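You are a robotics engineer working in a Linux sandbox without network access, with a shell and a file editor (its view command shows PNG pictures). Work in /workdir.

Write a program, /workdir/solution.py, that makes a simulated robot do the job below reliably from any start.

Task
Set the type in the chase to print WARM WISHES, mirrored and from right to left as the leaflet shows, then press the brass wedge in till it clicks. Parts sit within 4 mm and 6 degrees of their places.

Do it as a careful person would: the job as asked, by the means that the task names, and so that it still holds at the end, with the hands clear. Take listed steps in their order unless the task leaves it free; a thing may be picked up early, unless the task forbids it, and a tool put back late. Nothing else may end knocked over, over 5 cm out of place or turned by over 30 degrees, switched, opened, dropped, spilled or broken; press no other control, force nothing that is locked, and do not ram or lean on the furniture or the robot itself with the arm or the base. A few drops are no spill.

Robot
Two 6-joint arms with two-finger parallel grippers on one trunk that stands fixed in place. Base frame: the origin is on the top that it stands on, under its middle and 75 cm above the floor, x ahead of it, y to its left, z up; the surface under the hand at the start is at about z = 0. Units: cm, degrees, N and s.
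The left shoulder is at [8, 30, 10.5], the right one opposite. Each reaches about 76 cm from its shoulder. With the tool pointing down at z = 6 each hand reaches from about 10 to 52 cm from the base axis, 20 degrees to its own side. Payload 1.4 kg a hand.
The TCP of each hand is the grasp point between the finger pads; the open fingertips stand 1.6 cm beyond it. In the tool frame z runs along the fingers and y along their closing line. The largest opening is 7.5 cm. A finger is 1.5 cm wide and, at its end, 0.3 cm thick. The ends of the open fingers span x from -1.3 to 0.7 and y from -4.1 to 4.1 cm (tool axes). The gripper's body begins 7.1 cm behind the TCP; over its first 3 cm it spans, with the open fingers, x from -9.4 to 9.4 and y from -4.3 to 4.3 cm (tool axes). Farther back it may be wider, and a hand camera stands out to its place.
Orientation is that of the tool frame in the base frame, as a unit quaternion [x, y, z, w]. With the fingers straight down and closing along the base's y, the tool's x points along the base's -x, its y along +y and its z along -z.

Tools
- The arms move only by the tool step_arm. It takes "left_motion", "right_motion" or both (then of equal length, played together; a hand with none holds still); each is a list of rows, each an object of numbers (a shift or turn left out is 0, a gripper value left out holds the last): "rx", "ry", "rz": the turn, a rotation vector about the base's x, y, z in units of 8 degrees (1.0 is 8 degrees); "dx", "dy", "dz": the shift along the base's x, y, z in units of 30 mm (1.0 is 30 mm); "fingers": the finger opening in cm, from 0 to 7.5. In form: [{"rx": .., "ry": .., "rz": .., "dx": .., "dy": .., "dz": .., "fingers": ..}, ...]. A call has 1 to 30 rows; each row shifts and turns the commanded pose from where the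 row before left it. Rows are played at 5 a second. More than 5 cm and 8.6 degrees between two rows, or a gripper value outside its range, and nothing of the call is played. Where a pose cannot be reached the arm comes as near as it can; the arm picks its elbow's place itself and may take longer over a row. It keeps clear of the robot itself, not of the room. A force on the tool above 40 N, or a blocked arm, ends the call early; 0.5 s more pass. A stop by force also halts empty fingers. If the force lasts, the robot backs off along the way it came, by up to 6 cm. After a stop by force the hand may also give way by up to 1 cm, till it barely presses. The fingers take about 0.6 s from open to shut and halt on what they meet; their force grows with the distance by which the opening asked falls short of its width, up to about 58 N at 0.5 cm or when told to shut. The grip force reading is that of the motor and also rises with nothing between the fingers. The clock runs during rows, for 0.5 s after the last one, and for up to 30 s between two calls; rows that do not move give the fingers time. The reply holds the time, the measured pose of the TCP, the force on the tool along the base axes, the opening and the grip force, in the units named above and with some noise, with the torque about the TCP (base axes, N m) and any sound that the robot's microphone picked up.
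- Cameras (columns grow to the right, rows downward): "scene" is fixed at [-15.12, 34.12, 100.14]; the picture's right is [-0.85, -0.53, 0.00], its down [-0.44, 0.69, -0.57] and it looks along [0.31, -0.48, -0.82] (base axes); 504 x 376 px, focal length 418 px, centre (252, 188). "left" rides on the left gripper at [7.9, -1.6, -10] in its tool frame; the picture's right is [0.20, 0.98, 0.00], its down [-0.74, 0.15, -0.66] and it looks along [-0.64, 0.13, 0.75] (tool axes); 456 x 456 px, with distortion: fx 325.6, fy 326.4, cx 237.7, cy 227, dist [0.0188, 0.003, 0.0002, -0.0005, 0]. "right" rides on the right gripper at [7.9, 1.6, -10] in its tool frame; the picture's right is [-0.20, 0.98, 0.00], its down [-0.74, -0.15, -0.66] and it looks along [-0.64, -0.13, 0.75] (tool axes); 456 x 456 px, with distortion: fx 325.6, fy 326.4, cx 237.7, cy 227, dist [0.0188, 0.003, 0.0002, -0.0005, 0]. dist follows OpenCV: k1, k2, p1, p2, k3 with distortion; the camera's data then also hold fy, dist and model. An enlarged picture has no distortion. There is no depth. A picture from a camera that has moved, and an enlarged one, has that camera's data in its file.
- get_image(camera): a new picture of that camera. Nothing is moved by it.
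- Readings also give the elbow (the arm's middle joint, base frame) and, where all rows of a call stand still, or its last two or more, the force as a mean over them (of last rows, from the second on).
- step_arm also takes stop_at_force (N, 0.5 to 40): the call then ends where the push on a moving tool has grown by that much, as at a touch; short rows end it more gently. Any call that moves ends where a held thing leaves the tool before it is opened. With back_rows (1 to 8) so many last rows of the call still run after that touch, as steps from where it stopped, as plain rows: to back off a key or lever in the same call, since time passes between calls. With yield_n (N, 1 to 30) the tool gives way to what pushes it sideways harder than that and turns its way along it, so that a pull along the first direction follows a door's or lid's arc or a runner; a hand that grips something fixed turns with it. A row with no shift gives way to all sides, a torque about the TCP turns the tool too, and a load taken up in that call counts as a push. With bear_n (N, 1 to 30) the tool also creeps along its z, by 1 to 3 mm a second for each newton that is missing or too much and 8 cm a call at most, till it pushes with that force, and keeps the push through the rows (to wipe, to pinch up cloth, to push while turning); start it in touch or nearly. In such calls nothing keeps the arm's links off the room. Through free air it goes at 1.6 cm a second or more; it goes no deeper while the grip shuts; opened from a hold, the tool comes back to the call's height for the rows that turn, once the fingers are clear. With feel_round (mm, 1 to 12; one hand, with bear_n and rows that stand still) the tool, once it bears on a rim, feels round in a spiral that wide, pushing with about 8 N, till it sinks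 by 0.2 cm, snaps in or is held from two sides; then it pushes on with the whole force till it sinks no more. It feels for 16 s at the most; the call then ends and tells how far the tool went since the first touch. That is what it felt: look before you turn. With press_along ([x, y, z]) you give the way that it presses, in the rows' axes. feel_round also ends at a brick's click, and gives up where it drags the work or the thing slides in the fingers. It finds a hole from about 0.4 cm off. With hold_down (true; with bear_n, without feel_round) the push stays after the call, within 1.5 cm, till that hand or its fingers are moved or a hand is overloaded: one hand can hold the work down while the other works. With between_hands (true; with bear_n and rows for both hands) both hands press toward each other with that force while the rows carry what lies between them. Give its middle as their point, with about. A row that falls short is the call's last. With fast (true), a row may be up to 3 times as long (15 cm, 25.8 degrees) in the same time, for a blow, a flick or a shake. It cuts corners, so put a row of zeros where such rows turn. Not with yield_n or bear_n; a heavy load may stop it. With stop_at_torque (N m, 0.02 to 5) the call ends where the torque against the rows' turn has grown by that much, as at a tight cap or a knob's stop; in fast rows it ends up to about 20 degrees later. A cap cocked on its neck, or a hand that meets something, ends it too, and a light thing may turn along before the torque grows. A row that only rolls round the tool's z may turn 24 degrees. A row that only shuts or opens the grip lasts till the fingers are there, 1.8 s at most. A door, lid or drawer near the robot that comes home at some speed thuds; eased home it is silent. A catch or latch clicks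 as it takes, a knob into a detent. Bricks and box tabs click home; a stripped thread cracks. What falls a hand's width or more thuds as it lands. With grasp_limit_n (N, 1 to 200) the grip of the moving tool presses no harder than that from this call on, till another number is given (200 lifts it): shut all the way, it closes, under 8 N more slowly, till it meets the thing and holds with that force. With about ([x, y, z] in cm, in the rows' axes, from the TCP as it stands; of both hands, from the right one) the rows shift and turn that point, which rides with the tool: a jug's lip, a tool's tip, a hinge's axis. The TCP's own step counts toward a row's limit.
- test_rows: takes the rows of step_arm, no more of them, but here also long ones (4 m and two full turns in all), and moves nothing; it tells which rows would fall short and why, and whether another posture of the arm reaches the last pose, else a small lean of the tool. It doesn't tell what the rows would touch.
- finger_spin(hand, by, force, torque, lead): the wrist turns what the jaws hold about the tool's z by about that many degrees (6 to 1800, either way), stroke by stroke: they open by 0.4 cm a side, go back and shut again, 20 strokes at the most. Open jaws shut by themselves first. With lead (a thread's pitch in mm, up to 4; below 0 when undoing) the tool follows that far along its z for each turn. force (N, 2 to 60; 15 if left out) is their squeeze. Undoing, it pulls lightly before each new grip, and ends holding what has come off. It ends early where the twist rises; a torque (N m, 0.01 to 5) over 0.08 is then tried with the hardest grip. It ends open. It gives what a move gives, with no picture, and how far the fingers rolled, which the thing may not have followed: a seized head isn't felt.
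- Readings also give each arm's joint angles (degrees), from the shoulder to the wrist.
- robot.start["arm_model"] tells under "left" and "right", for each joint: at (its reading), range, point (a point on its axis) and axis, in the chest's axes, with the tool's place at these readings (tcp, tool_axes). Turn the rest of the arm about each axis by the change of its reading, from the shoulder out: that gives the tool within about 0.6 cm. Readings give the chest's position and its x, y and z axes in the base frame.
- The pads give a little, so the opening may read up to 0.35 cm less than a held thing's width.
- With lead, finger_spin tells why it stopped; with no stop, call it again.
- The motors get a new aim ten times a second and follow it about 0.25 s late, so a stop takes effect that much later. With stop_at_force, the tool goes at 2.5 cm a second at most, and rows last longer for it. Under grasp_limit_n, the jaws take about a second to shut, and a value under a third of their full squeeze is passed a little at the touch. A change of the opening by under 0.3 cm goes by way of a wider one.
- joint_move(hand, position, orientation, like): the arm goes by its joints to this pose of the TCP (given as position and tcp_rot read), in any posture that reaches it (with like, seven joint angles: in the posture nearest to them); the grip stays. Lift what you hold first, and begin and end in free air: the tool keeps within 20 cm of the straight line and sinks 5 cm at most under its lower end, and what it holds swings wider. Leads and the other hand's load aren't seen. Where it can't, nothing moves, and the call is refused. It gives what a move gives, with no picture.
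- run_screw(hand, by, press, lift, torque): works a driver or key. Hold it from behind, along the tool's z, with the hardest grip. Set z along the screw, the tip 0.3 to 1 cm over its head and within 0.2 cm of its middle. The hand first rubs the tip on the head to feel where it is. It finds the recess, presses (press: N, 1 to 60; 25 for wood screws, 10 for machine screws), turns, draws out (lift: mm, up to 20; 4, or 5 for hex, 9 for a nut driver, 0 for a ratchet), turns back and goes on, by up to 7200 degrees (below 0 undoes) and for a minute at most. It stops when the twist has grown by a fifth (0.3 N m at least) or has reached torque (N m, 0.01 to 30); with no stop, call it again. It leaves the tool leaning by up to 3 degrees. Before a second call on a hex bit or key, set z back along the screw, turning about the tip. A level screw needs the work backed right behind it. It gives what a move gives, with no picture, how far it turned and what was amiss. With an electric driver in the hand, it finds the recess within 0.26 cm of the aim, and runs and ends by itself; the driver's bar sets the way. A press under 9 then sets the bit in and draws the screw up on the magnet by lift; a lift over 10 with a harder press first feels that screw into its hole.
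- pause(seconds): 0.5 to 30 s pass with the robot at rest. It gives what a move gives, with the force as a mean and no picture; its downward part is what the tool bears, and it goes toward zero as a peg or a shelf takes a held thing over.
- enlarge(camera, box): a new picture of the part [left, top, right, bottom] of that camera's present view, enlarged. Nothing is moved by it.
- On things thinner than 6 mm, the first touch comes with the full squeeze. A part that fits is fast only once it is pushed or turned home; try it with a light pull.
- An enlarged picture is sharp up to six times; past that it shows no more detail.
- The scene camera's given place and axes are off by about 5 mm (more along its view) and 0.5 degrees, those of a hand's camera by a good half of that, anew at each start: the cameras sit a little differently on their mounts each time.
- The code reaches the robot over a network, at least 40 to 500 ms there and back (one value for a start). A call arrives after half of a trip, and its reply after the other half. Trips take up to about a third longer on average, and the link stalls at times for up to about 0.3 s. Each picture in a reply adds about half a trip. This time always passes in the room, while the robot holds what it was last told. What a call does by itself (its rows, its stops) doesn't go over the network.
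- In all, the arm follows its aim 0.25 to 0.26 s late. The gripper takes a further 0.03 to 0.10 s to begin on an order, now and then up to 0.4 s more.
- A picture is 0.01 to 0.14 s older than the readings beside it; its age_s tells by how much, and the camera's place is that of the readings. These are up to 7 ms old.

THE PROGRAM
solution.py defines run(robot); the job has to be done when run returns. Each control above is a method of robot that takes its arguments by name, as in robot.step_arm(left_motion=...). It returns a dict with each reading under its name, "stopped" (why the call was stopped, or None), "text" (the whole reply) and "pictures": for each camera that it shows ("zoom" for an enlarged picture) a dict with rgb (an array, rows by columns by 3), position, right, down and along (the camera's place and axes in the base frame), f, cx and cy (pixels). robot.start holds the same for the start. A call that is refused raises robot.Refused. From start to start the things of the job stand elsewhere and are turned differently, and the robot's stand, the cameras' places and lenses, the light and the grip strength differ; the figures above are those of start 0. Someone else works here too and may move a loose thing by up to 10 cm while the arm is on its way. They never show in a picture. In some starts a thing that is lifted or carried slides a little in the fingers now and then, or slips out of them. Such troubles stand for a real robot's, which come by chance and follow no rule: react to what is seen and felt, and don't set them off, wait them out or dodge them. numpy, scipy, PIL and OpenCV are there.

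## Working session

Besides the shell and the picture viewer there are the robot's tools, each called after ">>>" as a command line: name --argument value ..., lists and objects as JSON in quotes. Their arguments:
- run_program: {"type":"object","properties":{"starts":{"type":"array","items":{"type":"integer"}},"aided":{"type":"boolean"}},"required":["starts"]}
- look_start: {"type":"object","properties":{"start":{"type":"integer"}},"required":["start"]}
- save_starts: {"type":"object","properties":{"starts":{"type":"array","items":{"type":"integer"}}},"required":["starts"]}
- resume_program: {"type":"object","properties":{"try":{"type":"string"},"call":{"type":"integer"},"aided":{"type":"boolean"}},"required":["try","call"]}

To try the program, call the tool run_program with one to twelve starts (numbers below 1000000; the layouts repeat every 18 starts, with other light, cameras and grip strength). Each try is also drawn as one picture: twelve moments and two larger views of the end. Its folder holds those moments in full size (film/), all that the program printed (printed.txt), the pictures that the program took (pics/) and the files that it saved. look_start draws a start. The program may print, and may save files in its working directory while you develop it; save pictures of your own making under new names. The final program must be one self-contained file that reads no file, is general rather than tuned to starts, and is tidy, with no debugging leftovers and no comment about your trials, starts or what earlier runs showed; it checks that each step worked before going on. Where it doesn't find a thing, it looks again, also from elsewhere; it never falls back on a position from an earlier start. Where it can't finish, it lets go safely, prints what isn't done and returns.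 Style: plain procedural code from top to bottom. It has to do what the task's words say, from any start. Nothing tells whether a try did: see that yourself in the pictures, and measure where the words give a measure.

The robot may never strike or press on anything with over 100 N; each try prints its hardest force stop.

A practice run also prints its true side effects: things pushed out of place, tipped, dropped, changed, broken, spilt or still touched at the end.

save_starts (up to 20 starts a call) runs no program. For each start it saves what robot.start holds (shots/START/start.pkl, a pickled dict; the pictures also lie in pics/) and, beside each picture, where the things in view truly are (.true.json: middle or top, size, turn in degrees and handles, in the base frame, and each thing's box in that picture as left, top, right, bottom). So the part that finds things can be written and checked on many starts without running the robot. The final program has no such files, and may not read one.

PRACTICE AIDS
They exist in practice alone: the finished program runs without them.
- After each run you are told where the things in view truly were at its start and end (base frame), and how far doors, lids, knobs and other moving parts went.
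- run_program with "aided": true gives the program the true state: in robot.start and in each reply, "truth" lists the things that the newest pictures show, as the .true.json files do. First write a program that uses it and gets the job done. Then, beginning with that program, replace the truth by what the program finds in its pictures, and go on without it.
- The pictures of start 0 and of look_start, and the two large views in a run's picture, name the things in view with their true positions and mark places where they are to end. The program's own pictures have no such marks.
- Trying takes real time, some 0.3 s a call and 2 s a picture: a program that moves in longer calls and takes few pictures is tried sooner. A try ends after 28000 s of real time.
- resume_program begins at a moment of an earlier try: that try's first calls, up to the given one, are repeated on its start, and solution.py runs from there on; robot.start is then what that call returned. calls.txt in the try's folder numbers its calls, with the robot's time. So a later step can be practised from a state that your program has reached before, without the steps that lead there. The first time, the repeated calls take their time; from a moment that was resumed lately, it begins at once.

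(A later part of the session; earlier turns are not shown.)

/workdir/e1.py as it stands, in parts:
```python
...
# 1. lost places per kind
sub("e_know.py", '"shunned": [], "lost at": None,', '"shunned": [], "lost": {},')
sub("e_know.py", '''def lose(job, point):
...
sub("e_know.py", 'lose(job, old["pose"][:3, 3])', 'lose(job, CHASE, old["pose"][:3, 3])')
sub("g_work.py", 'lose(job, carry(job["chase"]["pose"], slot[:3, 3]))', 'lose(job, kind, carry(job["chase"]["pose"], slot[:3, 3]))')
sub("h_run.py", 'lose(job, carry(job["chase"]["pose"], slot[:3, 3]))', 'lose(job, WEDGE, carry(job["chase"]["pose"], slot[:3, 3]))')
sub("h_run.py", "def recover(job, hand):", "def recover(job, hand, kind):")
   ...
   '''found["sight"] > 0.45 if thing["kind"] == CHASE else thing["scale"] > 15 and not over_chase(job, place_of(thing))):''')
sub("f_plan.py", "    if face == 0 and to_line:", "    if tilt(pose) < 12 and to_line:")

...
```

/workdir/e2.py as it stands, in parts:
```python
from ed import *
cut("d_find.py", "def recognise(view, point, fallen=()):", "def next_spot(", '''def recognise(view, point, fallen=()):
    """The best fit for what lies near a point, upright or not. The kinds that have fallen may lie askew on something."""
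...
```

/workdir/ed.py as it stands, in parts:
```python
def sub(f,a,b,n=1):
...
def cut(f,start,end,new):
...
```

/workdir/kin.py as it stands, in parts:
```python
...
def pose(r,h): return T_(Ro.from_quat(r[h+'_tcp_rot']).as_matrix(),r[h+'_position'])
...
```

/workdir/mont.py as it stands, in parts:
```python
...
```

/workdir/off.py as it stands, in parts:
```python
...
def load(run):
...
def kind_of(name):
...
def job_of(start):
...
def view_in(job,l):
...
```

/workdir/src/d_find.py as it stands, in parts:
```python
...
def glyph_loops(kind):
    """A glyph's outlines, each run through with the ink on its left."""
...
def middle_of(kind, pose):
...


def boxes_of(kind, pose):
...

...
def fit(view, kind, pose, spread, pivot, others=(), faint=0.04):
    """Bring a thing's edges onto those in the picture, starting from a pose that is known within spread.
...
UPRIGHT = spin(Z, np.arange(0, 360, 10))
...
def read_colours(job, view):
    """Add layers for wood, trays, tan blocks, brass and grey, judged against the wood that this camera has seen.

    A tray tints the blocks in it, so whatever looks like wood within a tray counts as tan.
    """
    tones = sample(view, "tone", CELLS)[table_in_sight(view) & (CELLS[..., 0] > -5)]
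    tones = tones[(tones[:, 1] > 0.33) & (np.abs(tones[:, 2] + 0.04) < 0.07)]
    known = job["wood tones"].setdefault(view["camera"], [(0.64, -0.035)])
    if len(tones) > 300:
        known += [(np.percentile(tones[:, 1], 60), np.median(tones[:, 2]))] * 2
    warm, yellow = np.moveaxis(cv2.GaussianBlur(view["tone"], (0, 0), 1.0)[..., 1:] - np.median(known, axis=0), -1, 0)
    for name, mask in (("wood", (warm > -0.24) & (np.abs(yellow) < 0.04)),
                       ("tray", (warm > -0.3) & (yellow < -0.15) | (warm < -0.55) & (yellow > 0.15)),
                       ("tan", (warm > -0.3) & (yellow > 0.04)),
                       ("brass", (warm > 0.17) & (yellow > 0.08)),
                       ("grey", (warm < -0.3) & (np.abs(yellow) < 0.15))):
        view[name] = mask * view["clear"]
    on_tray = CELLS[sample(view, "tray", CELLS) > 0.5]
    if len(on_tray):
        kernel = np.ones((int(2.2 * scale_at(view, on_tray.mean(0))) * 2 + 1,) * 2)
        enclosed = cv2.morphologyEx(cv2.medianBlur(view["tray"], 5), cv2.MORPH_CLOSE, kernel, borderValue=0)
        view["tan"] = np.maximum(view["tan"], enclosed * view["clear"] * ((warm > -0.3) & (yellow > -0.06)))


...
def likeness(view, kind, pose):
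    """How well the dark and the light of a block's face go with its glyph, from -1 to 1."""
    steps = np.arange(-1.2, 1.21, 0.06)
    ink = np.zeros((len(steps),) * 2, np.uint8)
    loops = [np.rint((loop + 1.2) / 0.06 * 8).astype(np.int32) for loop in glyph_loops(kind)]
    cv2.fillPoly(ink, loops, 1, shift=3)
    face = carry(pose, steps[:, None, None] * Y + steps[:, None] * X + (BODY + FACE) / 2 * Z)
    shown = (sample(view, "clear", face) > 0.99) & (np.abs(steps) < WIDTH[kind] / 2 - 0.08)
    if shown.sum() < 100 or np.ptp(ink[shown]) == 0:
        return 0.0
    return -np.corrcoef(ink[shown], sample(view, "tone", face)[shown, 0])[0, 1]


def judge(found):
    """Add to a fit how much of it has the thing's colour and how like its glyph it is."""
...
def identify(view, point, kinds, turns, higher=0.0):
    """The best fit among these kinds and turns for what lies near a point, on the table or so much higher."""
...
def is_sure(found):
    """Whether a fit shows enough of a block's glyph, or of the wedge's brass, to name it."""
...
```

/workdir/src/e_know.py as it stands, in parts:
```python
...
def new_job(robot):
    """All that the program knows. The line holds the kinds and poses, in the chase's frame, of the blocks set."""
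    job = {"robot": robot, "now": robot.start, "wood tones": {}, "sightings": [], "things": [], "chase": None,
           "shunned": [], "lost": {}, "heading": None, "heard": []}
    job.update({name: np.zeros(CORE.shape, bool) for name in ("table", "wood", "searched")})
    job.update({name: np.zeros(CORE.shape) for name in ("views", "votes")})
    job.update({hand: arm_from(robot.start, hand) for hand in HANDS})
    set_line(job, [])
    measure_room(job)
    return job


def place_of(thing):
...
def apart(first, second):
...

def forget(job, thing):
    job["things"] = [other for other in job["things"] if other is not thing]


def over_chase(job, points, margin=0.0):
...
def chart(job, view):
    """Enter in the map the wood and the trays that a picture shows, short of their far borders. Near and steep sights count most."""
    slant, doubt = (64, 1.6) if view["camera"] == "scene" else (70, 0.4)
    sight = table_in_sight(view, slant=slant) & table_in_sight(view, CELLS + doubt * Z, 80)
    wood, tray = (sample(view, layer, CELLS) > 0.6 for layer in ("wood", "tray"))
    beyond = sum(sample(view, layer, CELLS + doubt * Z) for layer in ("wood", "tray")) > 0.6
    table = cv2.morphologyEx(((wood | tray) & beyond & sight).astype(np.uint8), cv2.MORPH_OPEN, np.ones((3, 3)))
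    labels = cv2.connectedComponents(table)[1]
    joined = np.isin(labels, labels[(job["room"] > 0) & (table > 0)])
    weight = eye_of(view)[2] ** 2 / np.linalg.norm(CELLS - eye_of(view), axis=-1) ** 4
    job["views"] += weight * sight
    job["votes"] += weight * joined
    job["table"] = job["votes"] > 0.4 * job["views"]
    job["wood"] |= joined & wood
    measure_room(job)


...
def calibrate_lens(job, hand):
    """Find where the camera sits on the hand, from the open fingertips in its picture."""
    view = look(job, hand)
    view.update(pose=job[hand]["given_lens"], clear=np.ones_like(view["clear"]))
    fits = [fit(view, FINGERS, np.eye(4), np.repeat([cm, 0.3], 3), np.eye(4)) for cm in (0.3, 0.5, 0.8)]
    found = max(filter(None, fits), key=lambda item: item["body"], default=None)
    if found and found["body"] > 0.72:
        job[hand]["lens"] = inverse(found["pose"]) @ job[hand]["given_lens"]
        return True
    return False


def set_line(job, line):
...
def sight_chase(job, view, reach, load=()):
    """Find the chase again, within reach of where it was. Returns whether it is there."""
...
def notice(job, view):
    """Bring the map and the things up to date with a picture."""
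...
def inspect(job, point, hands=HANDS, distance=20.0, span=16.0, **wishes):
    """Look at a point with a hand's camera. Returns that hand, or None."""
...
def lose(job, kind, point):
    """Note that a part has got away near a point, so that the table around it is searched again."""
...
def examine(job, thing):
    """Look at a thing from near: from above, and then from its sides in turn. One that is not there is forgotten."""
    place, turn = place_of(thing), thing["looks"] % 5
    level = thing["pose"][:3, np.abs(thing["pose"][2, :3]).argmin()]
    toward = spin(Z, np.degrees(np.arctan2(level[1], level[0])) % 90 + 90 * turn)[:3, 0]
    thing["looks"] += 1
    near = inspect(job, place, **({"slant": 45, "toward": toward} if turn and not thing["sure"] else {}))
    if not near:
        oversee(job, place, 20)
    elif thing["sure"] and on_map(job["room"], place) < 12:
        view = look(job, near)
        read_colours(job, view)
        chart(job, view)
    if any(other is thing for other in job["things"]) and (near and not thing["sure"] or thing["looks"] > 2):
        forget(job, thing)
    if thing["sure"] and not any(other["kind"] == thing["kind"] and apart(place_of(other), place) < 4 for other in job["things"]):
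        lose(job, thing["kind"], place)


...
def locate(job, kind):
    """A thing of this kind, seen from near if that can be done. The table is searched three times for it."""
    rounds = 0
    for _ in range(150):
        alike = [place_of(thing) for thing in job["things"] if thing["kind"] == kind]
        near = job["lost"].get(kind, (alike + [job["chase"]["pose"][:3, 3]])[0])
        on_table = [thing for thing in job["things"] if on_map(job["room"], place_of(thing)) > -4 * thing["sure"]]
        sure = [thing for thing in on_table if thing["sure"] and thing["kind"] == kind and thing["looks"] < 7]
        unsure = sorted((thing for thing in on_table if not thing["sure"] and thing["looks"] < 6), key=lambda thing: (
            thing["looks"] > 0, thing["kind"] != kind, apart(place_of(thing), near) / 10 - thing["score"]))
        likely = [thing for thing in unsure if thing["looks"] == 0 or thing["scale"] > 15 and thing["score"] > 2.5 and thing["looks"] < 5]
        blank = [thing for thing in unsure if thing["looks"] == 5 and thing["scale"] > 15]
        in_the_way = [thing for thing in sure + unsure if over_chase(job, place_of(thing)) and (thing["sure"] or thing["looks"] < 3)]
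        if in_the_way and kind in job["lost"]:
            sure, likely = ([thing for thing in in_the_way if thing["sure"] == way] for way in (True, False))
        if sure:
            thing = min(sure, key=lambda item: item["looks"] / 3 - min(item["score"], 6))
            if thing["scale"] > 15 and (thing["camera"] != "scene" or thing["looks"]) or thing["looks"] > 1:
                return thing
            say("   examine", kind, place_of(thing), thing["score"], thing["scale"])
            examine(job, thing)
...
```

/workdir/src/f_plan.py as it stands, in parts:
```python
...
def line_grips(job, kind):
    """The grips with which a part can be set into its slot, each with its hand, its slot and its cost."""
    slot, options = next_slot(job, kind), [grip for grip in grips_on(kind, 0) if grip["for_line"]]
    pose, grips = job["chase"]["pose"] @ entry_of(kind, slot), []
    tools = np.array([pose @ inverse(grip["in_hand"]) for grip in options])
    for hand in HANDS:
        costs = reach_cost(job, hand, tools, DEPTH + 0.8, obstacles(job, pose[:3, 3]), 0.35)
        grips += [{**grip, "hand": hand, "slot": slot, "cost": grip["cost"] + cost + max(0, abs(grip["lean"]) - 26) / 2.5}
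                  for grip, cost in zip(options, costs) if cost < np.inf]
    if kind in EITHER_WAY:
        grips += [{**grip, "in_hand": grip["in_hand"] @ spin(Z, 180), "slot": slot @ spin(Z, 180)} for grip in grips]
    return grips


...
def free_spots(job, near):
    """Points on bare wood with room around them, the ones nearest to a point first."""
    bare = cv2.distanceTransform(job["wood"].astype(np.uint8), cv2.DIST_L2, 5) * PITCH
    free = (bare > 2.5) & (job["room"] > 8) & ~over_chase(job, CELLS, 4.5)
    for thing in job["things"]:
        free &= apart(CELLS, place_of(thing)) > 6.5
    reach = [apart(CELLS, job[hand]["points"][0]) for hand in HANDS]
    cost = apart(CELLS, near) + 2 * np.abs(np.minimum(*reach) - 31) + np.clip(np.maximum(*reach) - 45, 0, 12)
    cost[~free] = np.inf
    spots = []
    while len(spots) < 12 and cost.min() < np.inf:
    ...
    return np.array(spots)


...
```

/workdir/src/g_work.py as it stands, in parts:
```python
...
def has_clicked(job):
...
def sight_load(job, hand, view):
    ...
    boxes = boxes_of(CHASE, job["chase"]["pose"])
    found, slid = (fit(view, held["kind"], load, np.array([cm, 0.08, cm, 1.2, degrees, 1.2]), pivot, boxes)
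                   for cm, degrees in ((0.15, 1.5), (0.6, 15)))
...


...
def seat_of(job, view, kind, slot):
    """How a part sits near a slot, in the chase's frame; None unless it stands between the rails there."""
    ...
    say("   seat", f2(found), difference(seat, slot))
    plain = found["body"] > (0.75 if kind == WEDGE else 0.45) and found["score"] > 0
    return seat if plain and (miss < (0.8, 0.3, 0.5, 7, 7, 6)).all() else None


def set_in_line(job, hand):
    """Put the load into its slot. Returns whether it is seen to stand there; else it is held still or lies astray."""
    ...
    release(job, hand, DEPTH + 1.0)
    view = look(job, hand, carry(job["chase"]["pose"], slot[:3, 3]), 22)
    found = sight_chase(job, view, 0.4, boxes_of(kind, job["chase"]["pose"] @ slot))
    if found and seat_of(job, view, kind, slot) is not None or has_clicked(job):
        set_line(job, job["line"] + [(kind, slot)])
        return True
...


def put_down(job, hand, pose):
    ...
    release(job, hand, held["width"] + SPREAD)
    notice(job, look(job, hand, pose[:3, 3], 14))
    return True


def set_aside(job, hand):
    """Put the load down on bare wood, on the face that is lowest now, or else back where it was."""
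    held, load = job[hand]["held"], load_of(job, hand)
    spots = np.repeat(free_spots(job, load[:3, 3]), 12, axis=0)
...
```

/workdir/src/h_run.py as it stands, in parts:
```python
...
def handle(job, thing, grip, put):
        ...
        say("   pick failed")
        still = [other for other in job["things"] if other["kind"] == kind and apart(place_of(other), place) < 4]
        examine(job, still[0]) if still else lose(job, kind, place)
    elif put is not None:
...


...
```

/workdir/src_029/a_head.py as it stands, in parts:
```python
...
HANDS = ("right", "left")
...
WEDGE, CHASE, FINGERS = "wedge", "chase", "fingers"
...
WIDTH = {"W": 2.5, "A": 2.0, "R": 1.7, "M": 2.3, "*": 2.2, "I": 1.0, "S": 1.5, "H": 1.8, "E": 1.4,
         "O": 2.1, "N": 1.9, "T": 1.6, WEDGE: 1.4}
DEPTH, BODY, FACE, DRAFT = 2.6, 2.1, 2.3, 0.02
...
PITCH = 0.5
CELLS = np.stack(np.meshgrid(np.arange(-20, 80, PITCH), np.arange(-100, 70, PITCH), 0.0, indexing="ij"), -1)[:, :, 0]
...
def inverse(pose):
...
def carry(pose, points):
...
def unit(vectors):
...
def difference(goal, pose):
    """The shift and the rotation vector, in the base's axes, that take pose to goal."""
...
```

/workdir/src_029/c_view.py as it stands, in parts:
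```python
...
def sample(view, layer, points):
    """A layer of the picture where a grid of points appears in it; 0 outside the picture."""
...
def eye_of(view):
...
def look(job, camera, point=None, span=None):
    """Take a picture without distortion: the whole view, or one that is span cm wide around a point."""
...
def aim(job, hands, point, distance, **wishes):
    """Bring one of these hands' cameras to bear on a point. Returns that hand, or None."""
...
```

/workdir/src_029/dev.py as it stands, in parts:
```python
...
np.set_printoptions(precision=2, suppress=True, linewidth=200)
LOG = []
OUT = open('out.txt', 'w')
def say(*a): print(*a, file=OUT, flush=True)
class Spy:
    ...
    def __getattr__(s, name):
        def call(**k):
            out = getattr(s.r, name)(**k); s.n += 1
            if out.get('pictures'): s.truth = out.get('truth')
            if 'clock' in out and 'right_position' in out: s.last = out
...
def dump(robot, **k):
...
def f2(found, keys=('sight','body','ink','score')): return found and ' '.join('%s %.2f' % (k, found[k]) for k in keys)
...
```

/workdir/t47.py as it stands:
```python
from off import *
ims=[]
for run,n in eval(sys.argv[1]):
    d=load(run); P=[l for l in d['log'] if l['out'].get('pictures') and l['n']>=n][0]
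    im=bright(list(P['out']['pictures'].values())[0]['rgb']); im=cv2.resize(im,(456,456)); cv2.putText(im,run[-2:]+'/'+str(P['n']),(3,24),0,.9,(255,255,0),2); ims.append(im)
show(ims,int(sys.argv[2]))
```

```bash
cd /workdir && grep -v "steer\|follow\|^   chase\|^   load" runs/030_start113/out.txt | head -36 | cut -c1-200; echo; grep -v "steer\|follow\|^   chase\|^   load" runs/030_start114/out.txt | grep -A14 "===== M" | head -18 | cut -c1-200; python - <<'EOF'
from off import *
for run,k,hi in (('030_start113','W',130),('030_start114','M',520)):
    d=pickle.load(open(f'runs/{run}/log.pkl','rb')); seen={}
    for l in d['log'][:hi]:
        for x in l['out'].get('truth') or []:
            if kind_of(x['name'])==k:
                key=(tuple(np.round(x['centre'])),x['tilt']//10)
                if key not in seen: seen[key]=l['n']; print(run,l['n'],l['args'].get('camera'),x['centre'],x['yaw'],x['tilt'])
EOF
```

```text
chase [ 16.79 -16.78   0.89] T?EA?*wR?ONSI?
   examine unsure S [ 28.54 -29.16   1.25] 7.779562480989318 0
   examine unsure H [  3.69 -47.1    1.33] 4.719935293963409 0
   search [  6.  -17.5   0. ]
   search [ 15.5 -35.5   0. ]
   search [ 32. -40.   0.]
   search [38. -8.  0.]
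   search [  2. -39.   0.]
   search [ 24.5 -50.    0. ]
   no plan W [ 29.38 -56.78   1.19]
   search [ 21.5 -56.    0. ]
   examine W [ 28.92 -56.98   1.06] 5.183959419386372 10.986949353097271
===== W 49 right 43 LOOSE cam 1.0 face 0 [ 29.36 -56.82   1.31] (array([-13.5, -10. ]), 0) 107
   sight W sight 1.00 body 0.71 ink 0.80 like 0.77 score 9.44 tan 0.69 brass 0.00 [-0.1  -0.26  0.09  1.1   0.73 -0.58]
   sight W sight 1.00 body 0.62 ink 0.74 like 0.61 score 6.54 tan 0.57 brass 0.00 [ 0.06 -0.02 -0.01 -0.01 -0.1  -0.32]
   at [ 0.05  0.11 -0.05 -0.12 -0.23  0.23]
   closed 2.41 54.6
   put [ 0.04 -0.18 -0.58 -0.84  0.32 -0.46] [-0. -1.  7.]
   search [ 10.5 -43.5   0. ]
   # 74 step_arm None ["right hand out of reach, approached as far as the arm can: row 6 (row 6: the arm would meet the robot's body; short by 2.5 cm and 6.0 degrees)"]
   # 75 step_arm None ['right hand out of reach, approached as far as the arm can: row 3 (row 3: joint 4, 6 at its end (1 is at the shoulder); short by 0.5 cm and 2.0 degrees)']
   search [35.  13.5  0. ]
   examine W [22.46 20.97  1.12] 9.460850960528214 12.486534600539684
===== W 82 left 0  cam -1.0 face 0 [23.39 20.67  1.31] (array([12.,  4.]), 0) 175
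   sight W sight 1.00 body 0.80 ink 0.78 like 0.86 score 11.07 tan 0.65 brass 0.00 [-0.06  0.01  0.07  0.1   0.1  -0.23]
   sight W sight 1.00 body 0.77 ink 0.75 like 0.83 score 10.02 tan 0.67 brass 0.00 [ 0.09 -0.05 -0.03  0.14  0.17 -0.16]
   at [ 0.06  0.02  0.02 -0.09 -0.39  0.11]
   closed 2.52 53.9
   put [ 0.07  0.13 -0.45  0.34 -0.06 -0.04] [ 1. -2. 10.]
===== W 102 right 0  cam -1.0 face 0 [11.79  4.07  1.76] True 199
   sight W sight 1.00 body 0.89 ink 0.81 like 0.87 score 13.63 tan 0.64 brass 0.00 [-1.43  0.12 -0.14 -0.09  1.1  -0.92]
   sight W sight 1.00 body 0.86 ink 0.69 like 0.84 score 11.18 tan 0.65 brass 0.00 [ 0.1   0.09  0.01  0.41 -0.06 -0.14]
   at [ 0.   -0.02 -0.03 -0.08  0.04  0.13]
   closed 2.5 54.0
   rolls [33.58 38.38 21.9  36.83 25.19] [0.24 0.74 0.76 0.78 0.81] [2.22 2.29 2.35 2.42]
      led [-0.03  0.04  0.31 -1.62 -1.3   0.54] [-1. -2. -2.]

===== M 231 right 43 LOOSE cam -1.0 face 0 [ 31.64 -42.7    1.27] (array([ 36.5, -19. ]), 0) 338
   sight M sight 1.00 body 0.84 ink 0.79 like 0.76 score 11.96 tan 0.75 brass 0.00 [ 0.42 -0.03  0.19  0.97 -0.94 -0.03]
   sight M sight 1.00 body 0.69 ink 0.73 like 0.59 score 7.91 tan 0.66 brass 0.00 [ 0.01 -0.1  -0.02 -0.3  -0.14 -0.36]
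   at [ 0.05  0.01  0.1  -0.23  0.14  0.15]
   closed 2.23 53.0
   put [-0.37 -0.28 -0.47 -0.71  1.31 -0.33] [-1.  0.  5.]
   search [15.5 37.   0. ]
   search [ 13.5 -38.    0. ]
   search [43.5 31.5  0. ]
   search [22. 48.  0.]
   examine unsure I [24.98 67.74  0.94] 3.538493673969061 0
   examine unsure I [27.59 67.61  1.03] 2.955913084926227 0
   search [13. 63.  0.]
   search [32.5 48.5  0. ]
   search [ 2.5 57.   0. ]
--
===== M 398 right 0  cam 1.0 face 0 [ 37.36 -18.8    1.31] True 808
   sight M sight 1.00 body 0.88 ink 0.81 like 0.91 score 13.15 tan 0.56 brass 0.00 [ -0.27  -0.19   0.29 -11.23   6.41  -3.24]
030_start113 1 right [28.9, -56.8, 1.2] -175.0 0
030_start113 60 None [28.9, -56.8, 1.4] -176.0 14
030_start113 61 None [28.7, -56.6, 7.0] -176.0 15
030_start113 63 None [14.0, -4.8, 47.9] -76.0 60
030_start113 64 None [-13.9, -10.2, 7.2] -26.0 14
030_start113 66 None [-13.9, -10.3, 1.4] -26.0 15
030_start113 69 None [-13.6, -10.3, 1.2] -23.0 0
030_start113 80 scene [22.7, 20.3, 1.2] -65.0 0
030_start113 92 None [22.7, 20.3, 6.9] -66.0 0
030_start113 93 None [10.9, 4.0, 6.9] -31.0 2
030_start113 96 None [10.5, 4.0, 1.5] -31.0 2
030_start113 97 None [10.4, 4.1, 1.2] -31.0 2
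030_start113 115 None [10.4, 4.1, 6.7] -31.0 1
030_start113 116 None [17.0, -6.4, 8.4] 90.0 1
030_start113 119 None [17.8, -10.2, 6.0] 89.0 2
030_start113 124 None [18.0, -10.3, 4.6] 90.0 16
030_start113 126 None [17.9, -10.2, 4.0] 89.0 17
030_start113 127 None [17.8, -10.2, 2.9] 89.0 17
030_start113 129 None [17.4, -10.2, 2.8] 89.0 17
030_start114 1 right [30.5, -41.9, 1.2] 28.0 0
030_start114 242 None [30.5, -42.0, 1.6] 30.0 13
030_start114 243 None [30.2, -42.0, 7.0] 30.0 14
030_start114 244 None [37.8, -28.5, 10.4] 105.0 10
030_start114 245 None [35.2, -19.1, 7.6] 149.0 13
030_start114 247 None [34.9, -18.8, 2.2] 150.0 13
030_start114 248 None [35.2, -18.5, 2.0] 150.0 15
030_start114 250 None [35.7, -18.3, 1.6] 150.0 19
030_start114 411 None [35.7, -18.3, 7.4] 148.0 18
030_start114 412 None [26.7, -7.6, 8.1] -91.0 2
030_start114 415 None [26.4, -6.1, 6.3] -90.0 2
030_start114 420 None [26.4, -6.2, 4.4] -89.0 16
030_start114 423 None [26.5, -6.1, 3.1] -90.0 17
030_start114 429 None [26.3, -6.0, 2.5] -90.0 11
030_start114 430 None [26.4, -6.0, 2.2] -90.0 6
030_start114 434 None [26.5, -7.0, 2.2] -90.0 1
```

```bash
cd /workdir && python - <<'EOF'
from off import *
for run,lo,hi in (('030_start114',248,256),('030_start114',392,404),('030_start114',790,812),('030_start99',495,545)):
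    d=pickle.load(open(f'runs/{run}/log.pkl','rb'))
    print(run,[(l['n'],l['args'].get('camera','')[:1]) for l in d['log'] if lo<=l['n']<=hi and l['out'].get('pictures')])
EOF
grep -n -B12 -A14 "# 800" runs/030_start114/out.txt | cut -c1-150 | grep -v follow; sed -n 410,440p runs/030_start99/out.txt | cut -c1-170
```

```text
030_start114 [(253, 'r'), (256, 's')]
030_start114 [(392, 'l'), (394, 'r'), (396, 'r'), (398, 'r'), (402, 'r')]
030_start114 [(793, 'l'), (796, 'l'), (802, 'l'), (807, 'l'), (809, 'l')]
030_start99 [(495, 'l'), (497, 'r'), (500, 'l'), (502, 'l'), (506, 'l'), (509, 'l'), (511, 'l'), (513, 'l'), (514, 'l'), (519, 'l'), (521, 'l'), (523, 'l'), (524, 'l'), (527, 'l'), (529, 'l'), (531, 'l'), (533, 'l'), (535, 's'), (536, 's'), (539, 'l'), (542, 'l')]
559-      led [-0.07 -0.01  0.06  0.39  0.27 -0.58] [-3.  3. -1.]
560-      steer [-0.07 -0.01 -0.19  0.39  0.27 -0.58] [-3.  3. -1.]
561-      steer [-1.27 -0.01 -0.24  0.39  0.27 -0.58] [-3.  3. -1.]
562-      steer [-0.36 -0.05 -0.03 -0.82  0.66 -0.06] [-5.  6. -1.]
563-      steer [ 0.03 -0.12 -0.04 -0.59  0.06 -0.21] [-0. -0. -1.]
564-   load sight 0.71 body 0.86 ink 0.80 score 7.01 [-0.14  0.03 -0.13  0.18  0.02  0.11] False
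565-   chase 0.2 sight 0.48 body 0.64 ink 0.70 score 14.92 [ 0.1  -0.13  0.02  0.11  0.06 -0.19]
566-      steer [-0.06 -0.01  0.03 -0.64  0.08 -0.03] [-0. -0. -1.]
567-      steer [-0.06 -0.01  0.23 -0.64  0.08 -0.03] [-0. -0. -1.]
568-      steer [-0.02  0.01  0.22  0.49 -0.29 -0.15] [ 2. -2.  2.]
569-      steer [-0.03  0.02  0.2   0.4  -0.2   0.01] [-1.  2.  1.]
570-      final [-0.03  0.02  0.2   0.4  -0.2   0.01] [-1.  2.  1.]
571:   # 800 step_arm stopped in row 3 (left hand): the held thing left the tool; the commanded pose is now the measured one []
572-   chase 0.4 sight 0.86 body 0.74 ink 0.80 score 53.03 [-0.01  0.01  0.03  0.48 -0.69  0.02]
573-   seat sight 1.00 body 0.89 ink 0.84 score 10.60 [-0.13  0.    0.17 -0.5  -0.05 -0.34]
574-TRUE chase [26.5, -3.5, 0.9] -90.0:  W(-0.9,0.0,2.0,y0,t0) A(7.6,0.0,2.0,y0,t0) R(5.7,0.0,2.0,y0,t0) M(3.7,0.0,2.0,y0,t0) *(1.5,0.0,2.0,y0,t0) W(9
575-===== S 802 left 26  cam -1.0 face 0 [ 17.46 -19.71   1.02] True 1297
576-   sight S sight 1.00 body 0.92 ink 0.81 like 0.85 score 10.99 tan 0.79 brass 0.00 [-0.23 -0.06  0.35 -0.29  0.27 -1.24]
577-   way round S 2.6 [(np.float64(10.98), np.float64(0.81), np.float64(0.85)), (np.float64(8.38), np.float64(0.53), np.float64(0.74))] true 0 tilt 0
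578-   sight S sight 1.00 body 0.92 ink 0.71 like 0.80 score 10.06 tan 0.81 brass 0.00 [-0.04  0.01  0.05 -0.47 -0.45  0.76]
579-   way round S 4.66 [(np.float64(10.07), np.float64(0.71), np.float64(0.8)), (np.float64(8.0), np.float64(0.47), np.float64(0.69))] true 0 tilt 0
580-   at [ 0.03 -0.05 -0.04 -0.24  0.3  -0.14]
581-   closed 2.47 52.5
582-   load sight 0.82 body 0.86 ink 0.72 score 7.25 [ 0.03 -0.    0.14  0.09  1.   -0.04] False
583-   chase 2 sight 0.59 body 0.74 ink 0.75 score 30.90 [-0.13  0.18  0.24 -0.27  0.11  0.08]
584-   rolls [50.15 31.59 40.81 36.87 44.65] [0.4  0.9  0.89 0.95 0.94] [2.7  2.68 2.84 2.82]
585-      steer [-0.03  0.51  1.26 17.19 -0.13  0.27] [ 2. -2.  0.]
   search [-2.  41.5  0. ]
   search [42. 61.  0.]
   examine unsure I [31.92 35.36  1.76] 1.3450930076360483 0
===== I 502 left 26  cam 1.0 face 0 [30.7  36.14  1.33] True 783
   sight I sight 1.00 body 0.64 ink 0.28 like 0.33 score 1.57 tan 0.78 brass 0.00 [-0.25 -0.04 -1.17 -1.    1.99  1.46]
   sight I sight 1.00 body 0.54 ink 0.24 like 0.16 score -0.31 tan 0.70 brass 0.00 [-0.01 -0.12 -0.31  0.23  1.82  0.87]
   pick failed
===== I 514 left -12  cam 1.0 face 0 [30.49 36.11  0.17] (array([16. ,  0.5]), 0) 797
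   sight I sight 1.00 body 0.52 ink 0.43 like 0.63 score 0.34 tan 0.94 brass 0.00 [ 0.64  0.57  1.03  1.43 -2.85 -1.1 ]
   sight wider I sight 1.00 body 0.61 ink 0.37 like 0.23 score 1.53 tan 0.92 brass 0.01 [ 0.59  0.23  1.43  0.21 -2.81 -2.07]
   pick failed
   examine unsure E [30.04 24.58  0.62] 0.8717144916994394 0
   examine unsure I [30.98 21.69  1.82] 2.9827575053659205 0
   examine unsure I [30.76 25.04  4.31] 3.0165886016474457 1
   examine unsure I [31.17 21.37  0.87] 3.0794647737257868 1
   search [30.5 36.   0. ]
   search [19.5 38.5  0. ]
   examine unsure I [29.67 33.87  4.12] 5.942665127832224 0
===== I 542 left 0  cam -1.0 face 0 [30.62 35.95  1.14] (array([16. ,  0.5]), 0) 871
   sight I sight 0.96 body 0.65 ink 0.34 like 0.26 score 2.04 tan 0.85 brass 0.00 [ 0.14  0.39  0.9  -0.41 -1.73 -0.96]
   sight I sight 0.83 body 0.63 ink 0.26 like 0.26 score 0.92 tan 0.83 brass 0.00 [ 0.05  0.13 -0.21  1.93 -1.97  0.77]
   at [ 0.05  0.1   0.05  0.04 -0.3   0.12]
   closed 0.0 44.1
   pick failed
===== I 558 left 0  cam 1.0 face 0 [30.74 36.44  1.8 ] (array([16. ,  0.5]), 0) 896
   sight I sight 1.00 body 0.32 ink 0.08 like 0.21 score -5.01 tan 0.33 brass 0.00 [-0.06  0.62  0.46 -2.1   8.78  1.24]
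   sight wider I sight 1.00 body 0.45 ink 0.33 like 0.29 score -1.37 tan 0.98 brass 0.00 [ 0.28 -0.52 -1.28  5.64  2.5  -1.55]
   pick failed
   examine unsure I [42.37 31.2   2.16] 5.411607723622963 0
   examine unsure I [31.8  43.49  3.86] 3.8718587939836318 0
   examine unsure I [31.   36.9   3.63] 3.857365964263869 0
```

```bash
cd /workdir && python t47.py "[('030_start114',253),('030_start114',396),('030_start114',398),('030_start99',502),('030_start99',506),('030_start99',542)]" 3
```

```text
(no output)
```

View /workdir/pics/a.png

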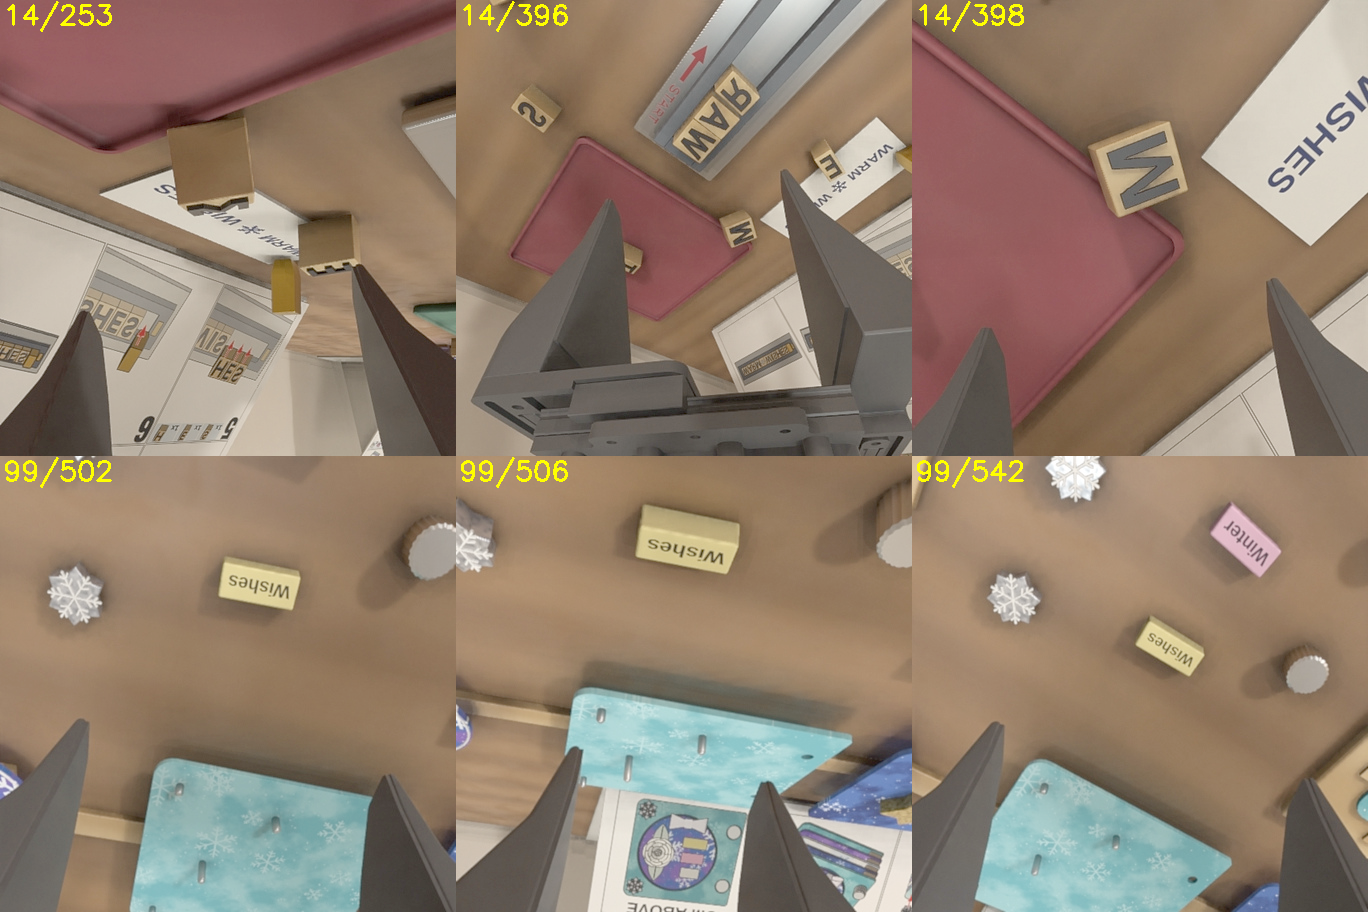

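```bash
cd /workdir && grep -n "tone" src/c_view.py | cut -c1-170; cat > t54.py <<'EOF'
import off
from off import *
off.say=lambda *a: None
def dark(view,kind,pose):
    steps = np.arange(-1.2, 1.21, 0.06)
    ink = np.zeros((len(steps),) * 2, np.uint8)
    loops = [np.rint((loop + 1.2) / 0.06 * 8).astype(np.int32) for loop in glyph_loops(kind)]
    cv2.fillPoly(ink, loops, 1, shift=3)
    face = carry(pose, steps[:, None, None] * Y + steps[:, None] * X + (BODY + FACE) / 2 * Z)
    shown = (sample(view, "clear", face) > 0.99) & (np.abs(steps) < WIDTH[kind] / 2 - 0.08)
    t=sample(view,'tone',face)
    if shown.sum()<100 or np.ptp(ink[shown])==0: return None
    a,b=t[shown&(ink==0)],t[shown&(ink>0)]
    return np.percentile(a[:,0],70)-np.median(b[:,0]), np.median(a[:,1])-np.median(b[:,1]), np.median(a[:,1]),np.median(a[:,2])
R=[]
for run in sorted(glob.glob('runs/02[789]_start*')+glob.glob('runs/030_start*')):
    d=pickle.load(open(run+'/log.pkl','rb')); job=job_of(d['start']); job['wood tones']=d['job']['wood tones']; cnt={}
    for h in HANDS: job[h].update({k:d['job'][h][k] for k in ('slack','lens')})
    for l in d['log']:
        if not l['out'].get('pictures'): continue
        T=[x for x in l['out'].get('truth') or [] if x['name'] in('letter i block','yellow word plate') and x['centre'][2]<1.7]
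        if not T or job_of is None: continue
        pic=list(l['out']['pictures'].values())[0]
        for x in T:
            p=np.array(x['centre']); sc=pic['f']/np.linalg.norm(p-pic['position']); key=(x['name'],min(3,int(sc//8)))
            if sc<7 or cnt.get(key,0)>=(2 if 'letter' in x['name'] else 10): continue
            if pic['rgb'].ndim<3: pic['rgb']=cv2.imdecode(pic['rgb'],1)
            v=view_in(job,l)
            if sample(v,'clear',p[None,None])[0,0]<.99: continue
            read_colours(job,v); cnt[key]=cnt.get(key,0)+1
            f=identify(v,p*(X+Y)+1.5*Z if 'letter' in x['name'] else eye_of(v)+(p-eye_of(v))*(eye_of(v)[2]-1.5)/(eye_of(v)[2]-.6),['I'],UPRIGHT)
            if f and f['inked']>.3:
                k=dark(v,'I',f['pose'])
                if k: R.append((x['name'][:6],sc,is_sure(f),f['like'],f['ink'],f['score'],*k[:2],k[2]-np.median(job['wood tones'][v['camera']],axis=0)[0],k[3]-np.median(job['wood tones'][v['camera']],axis=0)[1]))
pickle.dump(R,open('dark.pkl','wb'))
for nm in('letter','yellow'):
    for lo,hi in((7,15),(15,99)):
        for s in (True,False):
            A=np.array([r[3:] for r in R if r[0]==nm and lo<=r[1]<hi and r[2]==s and r[3]>.45])
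            if len(A): print(nm,lo,s,len(A),' | '.join(' '.join('%.2f'%q for q in np.percentile(A[:,c],[0,5,50,95,100])) for c in (0,3,4,5,6)))
EOF
timeout 550 python t54.py
```

```text
34:    clear = np.ones(view["tone"].shape[:2], np.float32)
59:    """A picture with its camera's data. Its tone holds the log of red, and how warm and how yellow each pixel is."""
64:            "tone": logs @ np.float32([[1, 1, -0.6], [0, 0, 1], [0, -1, -0.4]])}
letter 7 True 60 0.72 0.78 0.88 0.92 0.92 | 0.44 0.52 0.76 0.97 1.03 | -0.19 -0.12 0.08 0.23 0.27 | -0.24 -0.22 -0.14 -0.08 -0.04 | 0.03 0.05 0.06 0.07 0.10
letter 7 False 5 0.50 0.51 0.88 0.91 0.91 | 0.37 0.38 0.76 0.86 0.87 | -0.16 -0.13 -0.03 0.23 0.24 | -0.19 -0.18 -0.13 -0.07 -0.06 | 0.05 0.05 0.06 0.06 0.06
letter 15 True 59 0.77 0.80 0.92 0.97 0.98 | 0.64 0.83 0.96 1.11 1.22 | 0.20 0.30 0.45 0.51 0.54 | -0.20 -0.18 -0.08 -0.00 0.02 | 0.05 0.05 0.06 0.08 0.08
letter 15 False 17 0.54 0.61 0.83 0.95 0.95 | 0.75 0.76 0.94 1.17 1.35 | 0.06 0.09 0.40 0.47 0.50 | -0.18 -0.18 -0.12 -0.03 -0.01 | 0.05 0.06 0.07 0.08 0.08
yellow 7 True 9 0.71 0.74 0.81 0.84 0.84 | 0.22 0.22 0.24 0.34 0.35 | -0.13 -0.12 -0.01 0.01 0.01 | -0.16 -0.16 -0.09 -0.02 0.02 | 0.15 0.15 0.15 0.16 0.16
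yellow 7 False 16 0.58 0.62 0.80 0.84 0.85 | 0.19 0.21 0.24 0.32 0.33 | -0.07 -0.06 -0.01 0.01 0.02 | -0.18 -0.17 -0.09 -0.02 -0.01 | 0.15 0.15 0.15 0.16 0.16
yellow 15 True 9 0.68 0.69 0.74 0.80 0.81 | 0.22 0.23 0.28 0.36 0.36 | -0.09 -0.07 -0.01 0.01 0.02 | -0.20 -0.19 -0.06 -0.01 0.00 | 0.15 0.15 0.16 0.17 0.18
yellow 15 False 32 0.55 0.58 0.70 0.80 0.81 | 0.14 0.24 0.29 0.90 1.03 | -0.10 -0.08 -0.01 0.02 0.03 | -0.20 -0.17 -0.04 0.03 0.06 | -0.01 0.00 0.16 0.17 0.18
```

```bash
cd /workdir && cat > e3.py <<'EOF'
from ed import *
# ink must be dark; yellow is not tan
sub("d_find.py", '''    """How well the dark and the light of a block's face go with its glyph, from -1 to 1."""''',
 '''    """How well the dark and the light of a block's face go with its glyph, from -1 to 1. Pale print counts for less."""''')
sub("d_find.py", '''    return -np.corrcoef(ink[shown], sample(view, "tone", face)[shown, 0])[0, 1]
''', '''    inked, light = ink[shown] > 0, sample(view, "tone", face)[shown, 0]
    darker = np.percentile(light[~inked], 70) - np.median(light[inked])
    return -np.corrcoef(inked, light)[0, 1] * np.clip(darker / (0.55 if kind == "I" else 0.3), 0, 1)
''')
sub("d_find.py", '''("tan", (warm > -0.3) & (yellow > 0.04)),''', '''("tan", (warm > -0.3) & (yellow > 0.04) & ((yellow < 0.13) | (warm > 0.1))),''')

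# slides
cut("g_work.py", '''    found, slid = (fit(view, held["kind"], load''', '''    return True


def sight_work''', '''    found, slid = None, False
    for cm, degrees, margin in ((0.15, 1.5, 0), (0.6, 1.5, 2), (0.6, 15, 5)):
        other = fit(view, held["kind"], load, np.array([cm, 0.08, cm, 1.2, degrees, 1.2]), pivot, boxes)
        if other and (found is None or other["score"] > found["score"] + margin):
            found, slid = other, margin > 0
    say("   load", f2(found), found and difference(inverse(tool) @ found["pose"], held["as_taken"]), slid and "SLID")
    if found is None or found["body"] < 0.45:
        return False
    held["in_hand"] = inverse(tool) @ found["pose"]
    if slid:
        held["as_taken"] = held["in_hand"]
''')

# seat check from above as well
sub("g_work.py", '''def set_in_line(job, hand):''', '''def is_seated(job, hand, kind, slot):
    """Whether a part is seen to stand in its slot: from where the hand is, or else from above."""
    point = carry(job["chase"]["pose"], slot[:3, 3])
    for slant, reach in ((None, 0.4), (8, 2), (28, 2)):
        hand = hand if slant is None else aim(job, HANDS, point, 20, slant=slant)
        view = hand and look(job, hand, point, 22)
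        if (view and sight_chase(job, view, reach, boxes_of(kind, job["chase"]["pose"] @ slot))
                and seat_of(job, view, kind, slot) is not None):
            return True
    return False


def set_in_line(job, hand):''')
cut("g_work.py", '''    view = look(job, hand, carry(job["chase"]["pose"], slot[:3, 3]), 22)
    found = sight_chase''', '''        set_line(job, job["line"] + [(kind, slot)])''', '''    if has_clicked(job) or is_seated(job, hand, kind, slot):
''')
sub("g_work.py", '''    plain = found["body"] > (0.75 if kind == WEDGE else 0.45) and found["score"] > 0
''', '''    plain = found["body"] > (0.75 if kind == WEDGE else 0.45) and found["score"] > 0
    if kind != WEDGE and unit(eye_of(view) - place_of(found))[2] > 0.8:
        plain &= likeness(view, kind, found["pose"]) > 0.4
        say("   seat like", likeness(view, kind, found["pose"]))
''')

# where things are put down
sub("e_know.py", '''for name in ("table", "wood", "searched")})''', '''for name in ("table", "wood", "tray", "searched")})''')
sub("e_know.py", '''    job["wood"] |= joined & wood
''', '''    job["wood"] |= joined & wood
    job["tray"] |= joined & tray
''')
sub("f_plan.py", '''    bare = cv2.distanceTransform(job["wood"].astype(np.uint8), cv2.DIST_L2, 5) * PITCH
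    free = (bare > 2.5) & (job["room"] > 8) & ~over_chase(job, CELLS, 4.5)
''', '''    bare = cv2.distanceTransform((job["wood"] & ~job["tray"]).astype(np.uint8), cv2.DIST_L2, 5) * PITCH
    free = (bare > 2.5) & (job["room"] > 8) & ~over_chase(job, CELLS, 4.5) & (CELLS[..., 0] > 6)
''')
sub("f_plan.py", '''    cost[~free] = np.inf
''', '''    cost = np.where(free, cost + 10 * np.clip(3.5 - bare, 0, 1), np.inf)
''')
sub("f_plan.py", "max(0, abs(grip[\"lean\"]) - 26) / 2.5}", "max(0, abs(grip[\"lean\"]) - 26) / 1.2}")
sub("e_know.py", '''def forget(job, thing):''', '''def known_near(job, kind, point):
    return [thing for thing in job["things"] if thing["kind"] == kind and apart(place_of(thing), point) < 4]


def forget(job, thing):''')
sub("e_know.py", '''not any(other["kind"] == thing["kind"] and apart(place_of(other), place) < 4 for other in job["things"]):''', '''not known_near(job, thing["kind"], place):''')
sub("h_run.py", '''        still = [other for other in job["things"] if other["kind"] == kind and apart(place_of(other), place) < 4]
''', '''        still = known_near(job, kind, place)
''')
sub("g_work.py", '''    notice(job, look(job, hand, pose[:3, 3], 14))
    return True
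''', '''    notice(job, look(job, hand, pose[:3, 3], 14))
    if not any(thing["sure"] for thing in known_near(job, held["kind"], pose[:3, 3])):
        say("   not seen where it was put")
        lose(job, held["kind"], pose[:3, 3])
        inspect(job, middle_of(held["kind"], pose))
    return True
''')

# patience
sub("e_know.py", '''"shunned": [], "lost": {},''', '''"shunned": [], "lost": {}, "patience": 220,''')
sub("e_know.py", '''    rounds = 0
    for _ in range(150):
''', '''    rounds = 0
    while job["patience"] > 0:
        job["patience"] -= 1
''')
sub("dev.py", '''            out = getattr(s.r, name)(**k); s.n += 1
''', '''            if s.n > 1500 or time.time() - T0 > 3300: raise TimeoutError('dev cap')
            out = getattr(s.r, name)(**k); s.n += 1
''')
sub("dev.py", "LOG = []\n", "LOG = []\nT0 = time.time()\n")
EOF
python e3.py && sh mk.sh && cat > t55.py <<'EOF'
import off, types
from off import *
off.say=lambda *a: None
old=types.ModuleType('old')
for f in sorted(glob.glob('/workdir/src_029/[a-z]_*.py')): exec(compile(open(f).read(),f,'exec'),old.__dict__)
old.say=off.say; off.f2=old.f2=lambda *a:''
from collections import Counter
C=Counter()
for run in sorted(glob.glob('runs/028_start*')+glob.glob('runs/030_start*')):
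    d=pickle.load(open(run+'/log.pkl','rb')); job=job_of(d['start']); job['wood tones']=d['job']['wood tones']; cnt=Counter()
    for h in HANDS: job[h].update({k:d['job'][h][k] for k in ('slack','lens')})
    for l in d['log']:
        if not l['out'].get('pictures'): continue
        pic=list(l['out']['pictures'].values())[0]; v=None
        for x in l['out'].get('truth') or []:
            k=kind_of(x['name'])
            if k in(None,CHASE) or x['centre'][2]>1.75 or x['tilt']>5: continue
            p=np.array(x['centre']); sc=pic['f']/np.linalg.norm(p-pic['position']); key=(k,sc>15)
            if sc<7 or cnt[key]>=1: continue
            if v is None:
                if pic['rgb'].ndim<3: pic['rgb']=cv2.imdecode(pic['rgb'],1)
                v=view_in(job,l); vo=dict(v); read_colours(job,v); old.read_colours(job,vo)
            if sample(v,'clear',p[None,None])[0,0]<.99: continue
            cnt[key]+=1
            f=identify(v,p,[k],UPRIGHT)
            if not f: continue
            fo=old.judge({**f,'view':vo})
            C[key,'n']+=1; C[key,'old']+=bool(old.is_sure(fo)); C[key,'new']+=bool(is_sure(f))
            if fo['tan']-f['tan']>.12: print(run[5:],l['n'],k,'%.0f tan %.2f -> %.2f'%(sc,fo['tan'],f['tan']))
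for near in(False,True): print(' '.join('%s %d/%d/%d'%(k[:1],C[(k,near),'n'],C[(k,near),'old'],C[(k,near),'new']) for k in WIDTH))
EOF
timeout 560 python t55.py
```

```text
028_start72 124 N 8 tan 0.92 -> 0.69
028_start72 124 O 7 tan 0.86 -> 0.32
028_start72 335 O 20 tan 0.94 -> 0.45
028_start75 22 O 16 tan 0.69 -> 0.52
028_start80 249 O 10 tan 0.96 -> 0.50
028_start80 249 N 10 tan 0.89 -> 0.32
028_start82 7 O 9 tan 0.99 -> 0.76
028_start82 282 N 23 tan 1.00 -> 0.09
028_start83 69 R 20 tan 0.95 -> 0.20
028_start83 69 O 20 tan 1.00 -> 0.02
028_start83 118 N 31 tan 0.87 -> 0.54
028_start83 495 N 11 tan 0.85 -> 0.20
030_start105 114 O 26 tan 0.78 -> 0.53
030_start105 454 O 13 tan 0.99 -> 0.00
030_start105 652 wedge 35 tan 1.00 -> 0.66
030_start110 1886 O 10 tan 0.58 -> 0.23
030_start94 117 O 8 tan 0.85 -> 0.62
030_start99 18 O 24 tan 0.80 -> 0.62
030_start99 180 N 7 tan 0.92 -> 0.62
W 16/12/12 A 15/13/13 R 16/14/14 M 16/12/12 * 15/13/13 I 16/15/15 S 16/11/11 H 16/11/11 E 14/14/14 O 16/10/10 N 13/3/3 T 16/11/11 w 14/12/12
W 16/15/15 A 16/13/13 R 16/14/14 M 16/13/13 * 16/9/9 I 16/11/11 S 16/13/13 H 16/11/11 E 14/11/11 O 11/7/7 N 13/5/5 T 8/4/4 w 15/7/7
```

```bash
cd /workdir && cat > e4.py <<'EOF'
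from ed import *
sub("d_find.py", '''("tan", (warm > -0.3) & (yellow > 0.04) & ((yellow < 0.13) | (warm > 0.1))),''', '''("tan", (warm > -0.3) & (yellow > 0.04)),''')
sub("e_know.py", '''        blank = [thing for thing in unsure if thing["looks"] == 5 and thing["scale"] > 15]
''', '''        blank = [thing for thing in unsure if thing["looks"] == 5 and thing["scale"] > 15 and apart(place_of(thing), near) < 20]
''')
EOF
python e4.py; sh mk.sh; python -c "import solution"; rm -f out.txt; cat sm.sh | head -20
```

```text
for d in runs/$1*; do echo "${d#runs/}:"; grep -E "=====|DROP|MISSED|TRUE|failed|#|Stuck:|Error|no |SLIP|PRESS|unsure|search|hidden|LINE" $d/out.txt | awk '/TRUE/{l=$0;next} /=====/{printf "%s%s%s%s ", $2,substr($4,1,1),$5,($0~/True/?"":">put"); next} /search/{printf "s";next} /unsure/{printf "u"; next} /MISSED/{printf "MISS ";next} /no plan/{printf "NOPLAN ";next} /the other arm/{printf "o";next} /robot.s body/{printf "b";next} /hover failed/{printf "HOVER ";next} /pick failed/{printf "PICK ";next} /set failed/{printf "SET ";next} /heard: snap/&&/#/{printf "SNAP ";next} {gsub(/ +/," "); printf "{%s} ", substr($0,1,110)}END{print ""; gsub(/,y0|,t0|,2\.0|,-?0\.[01]/,"",l); print l}' | cut -c1-900; done
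```

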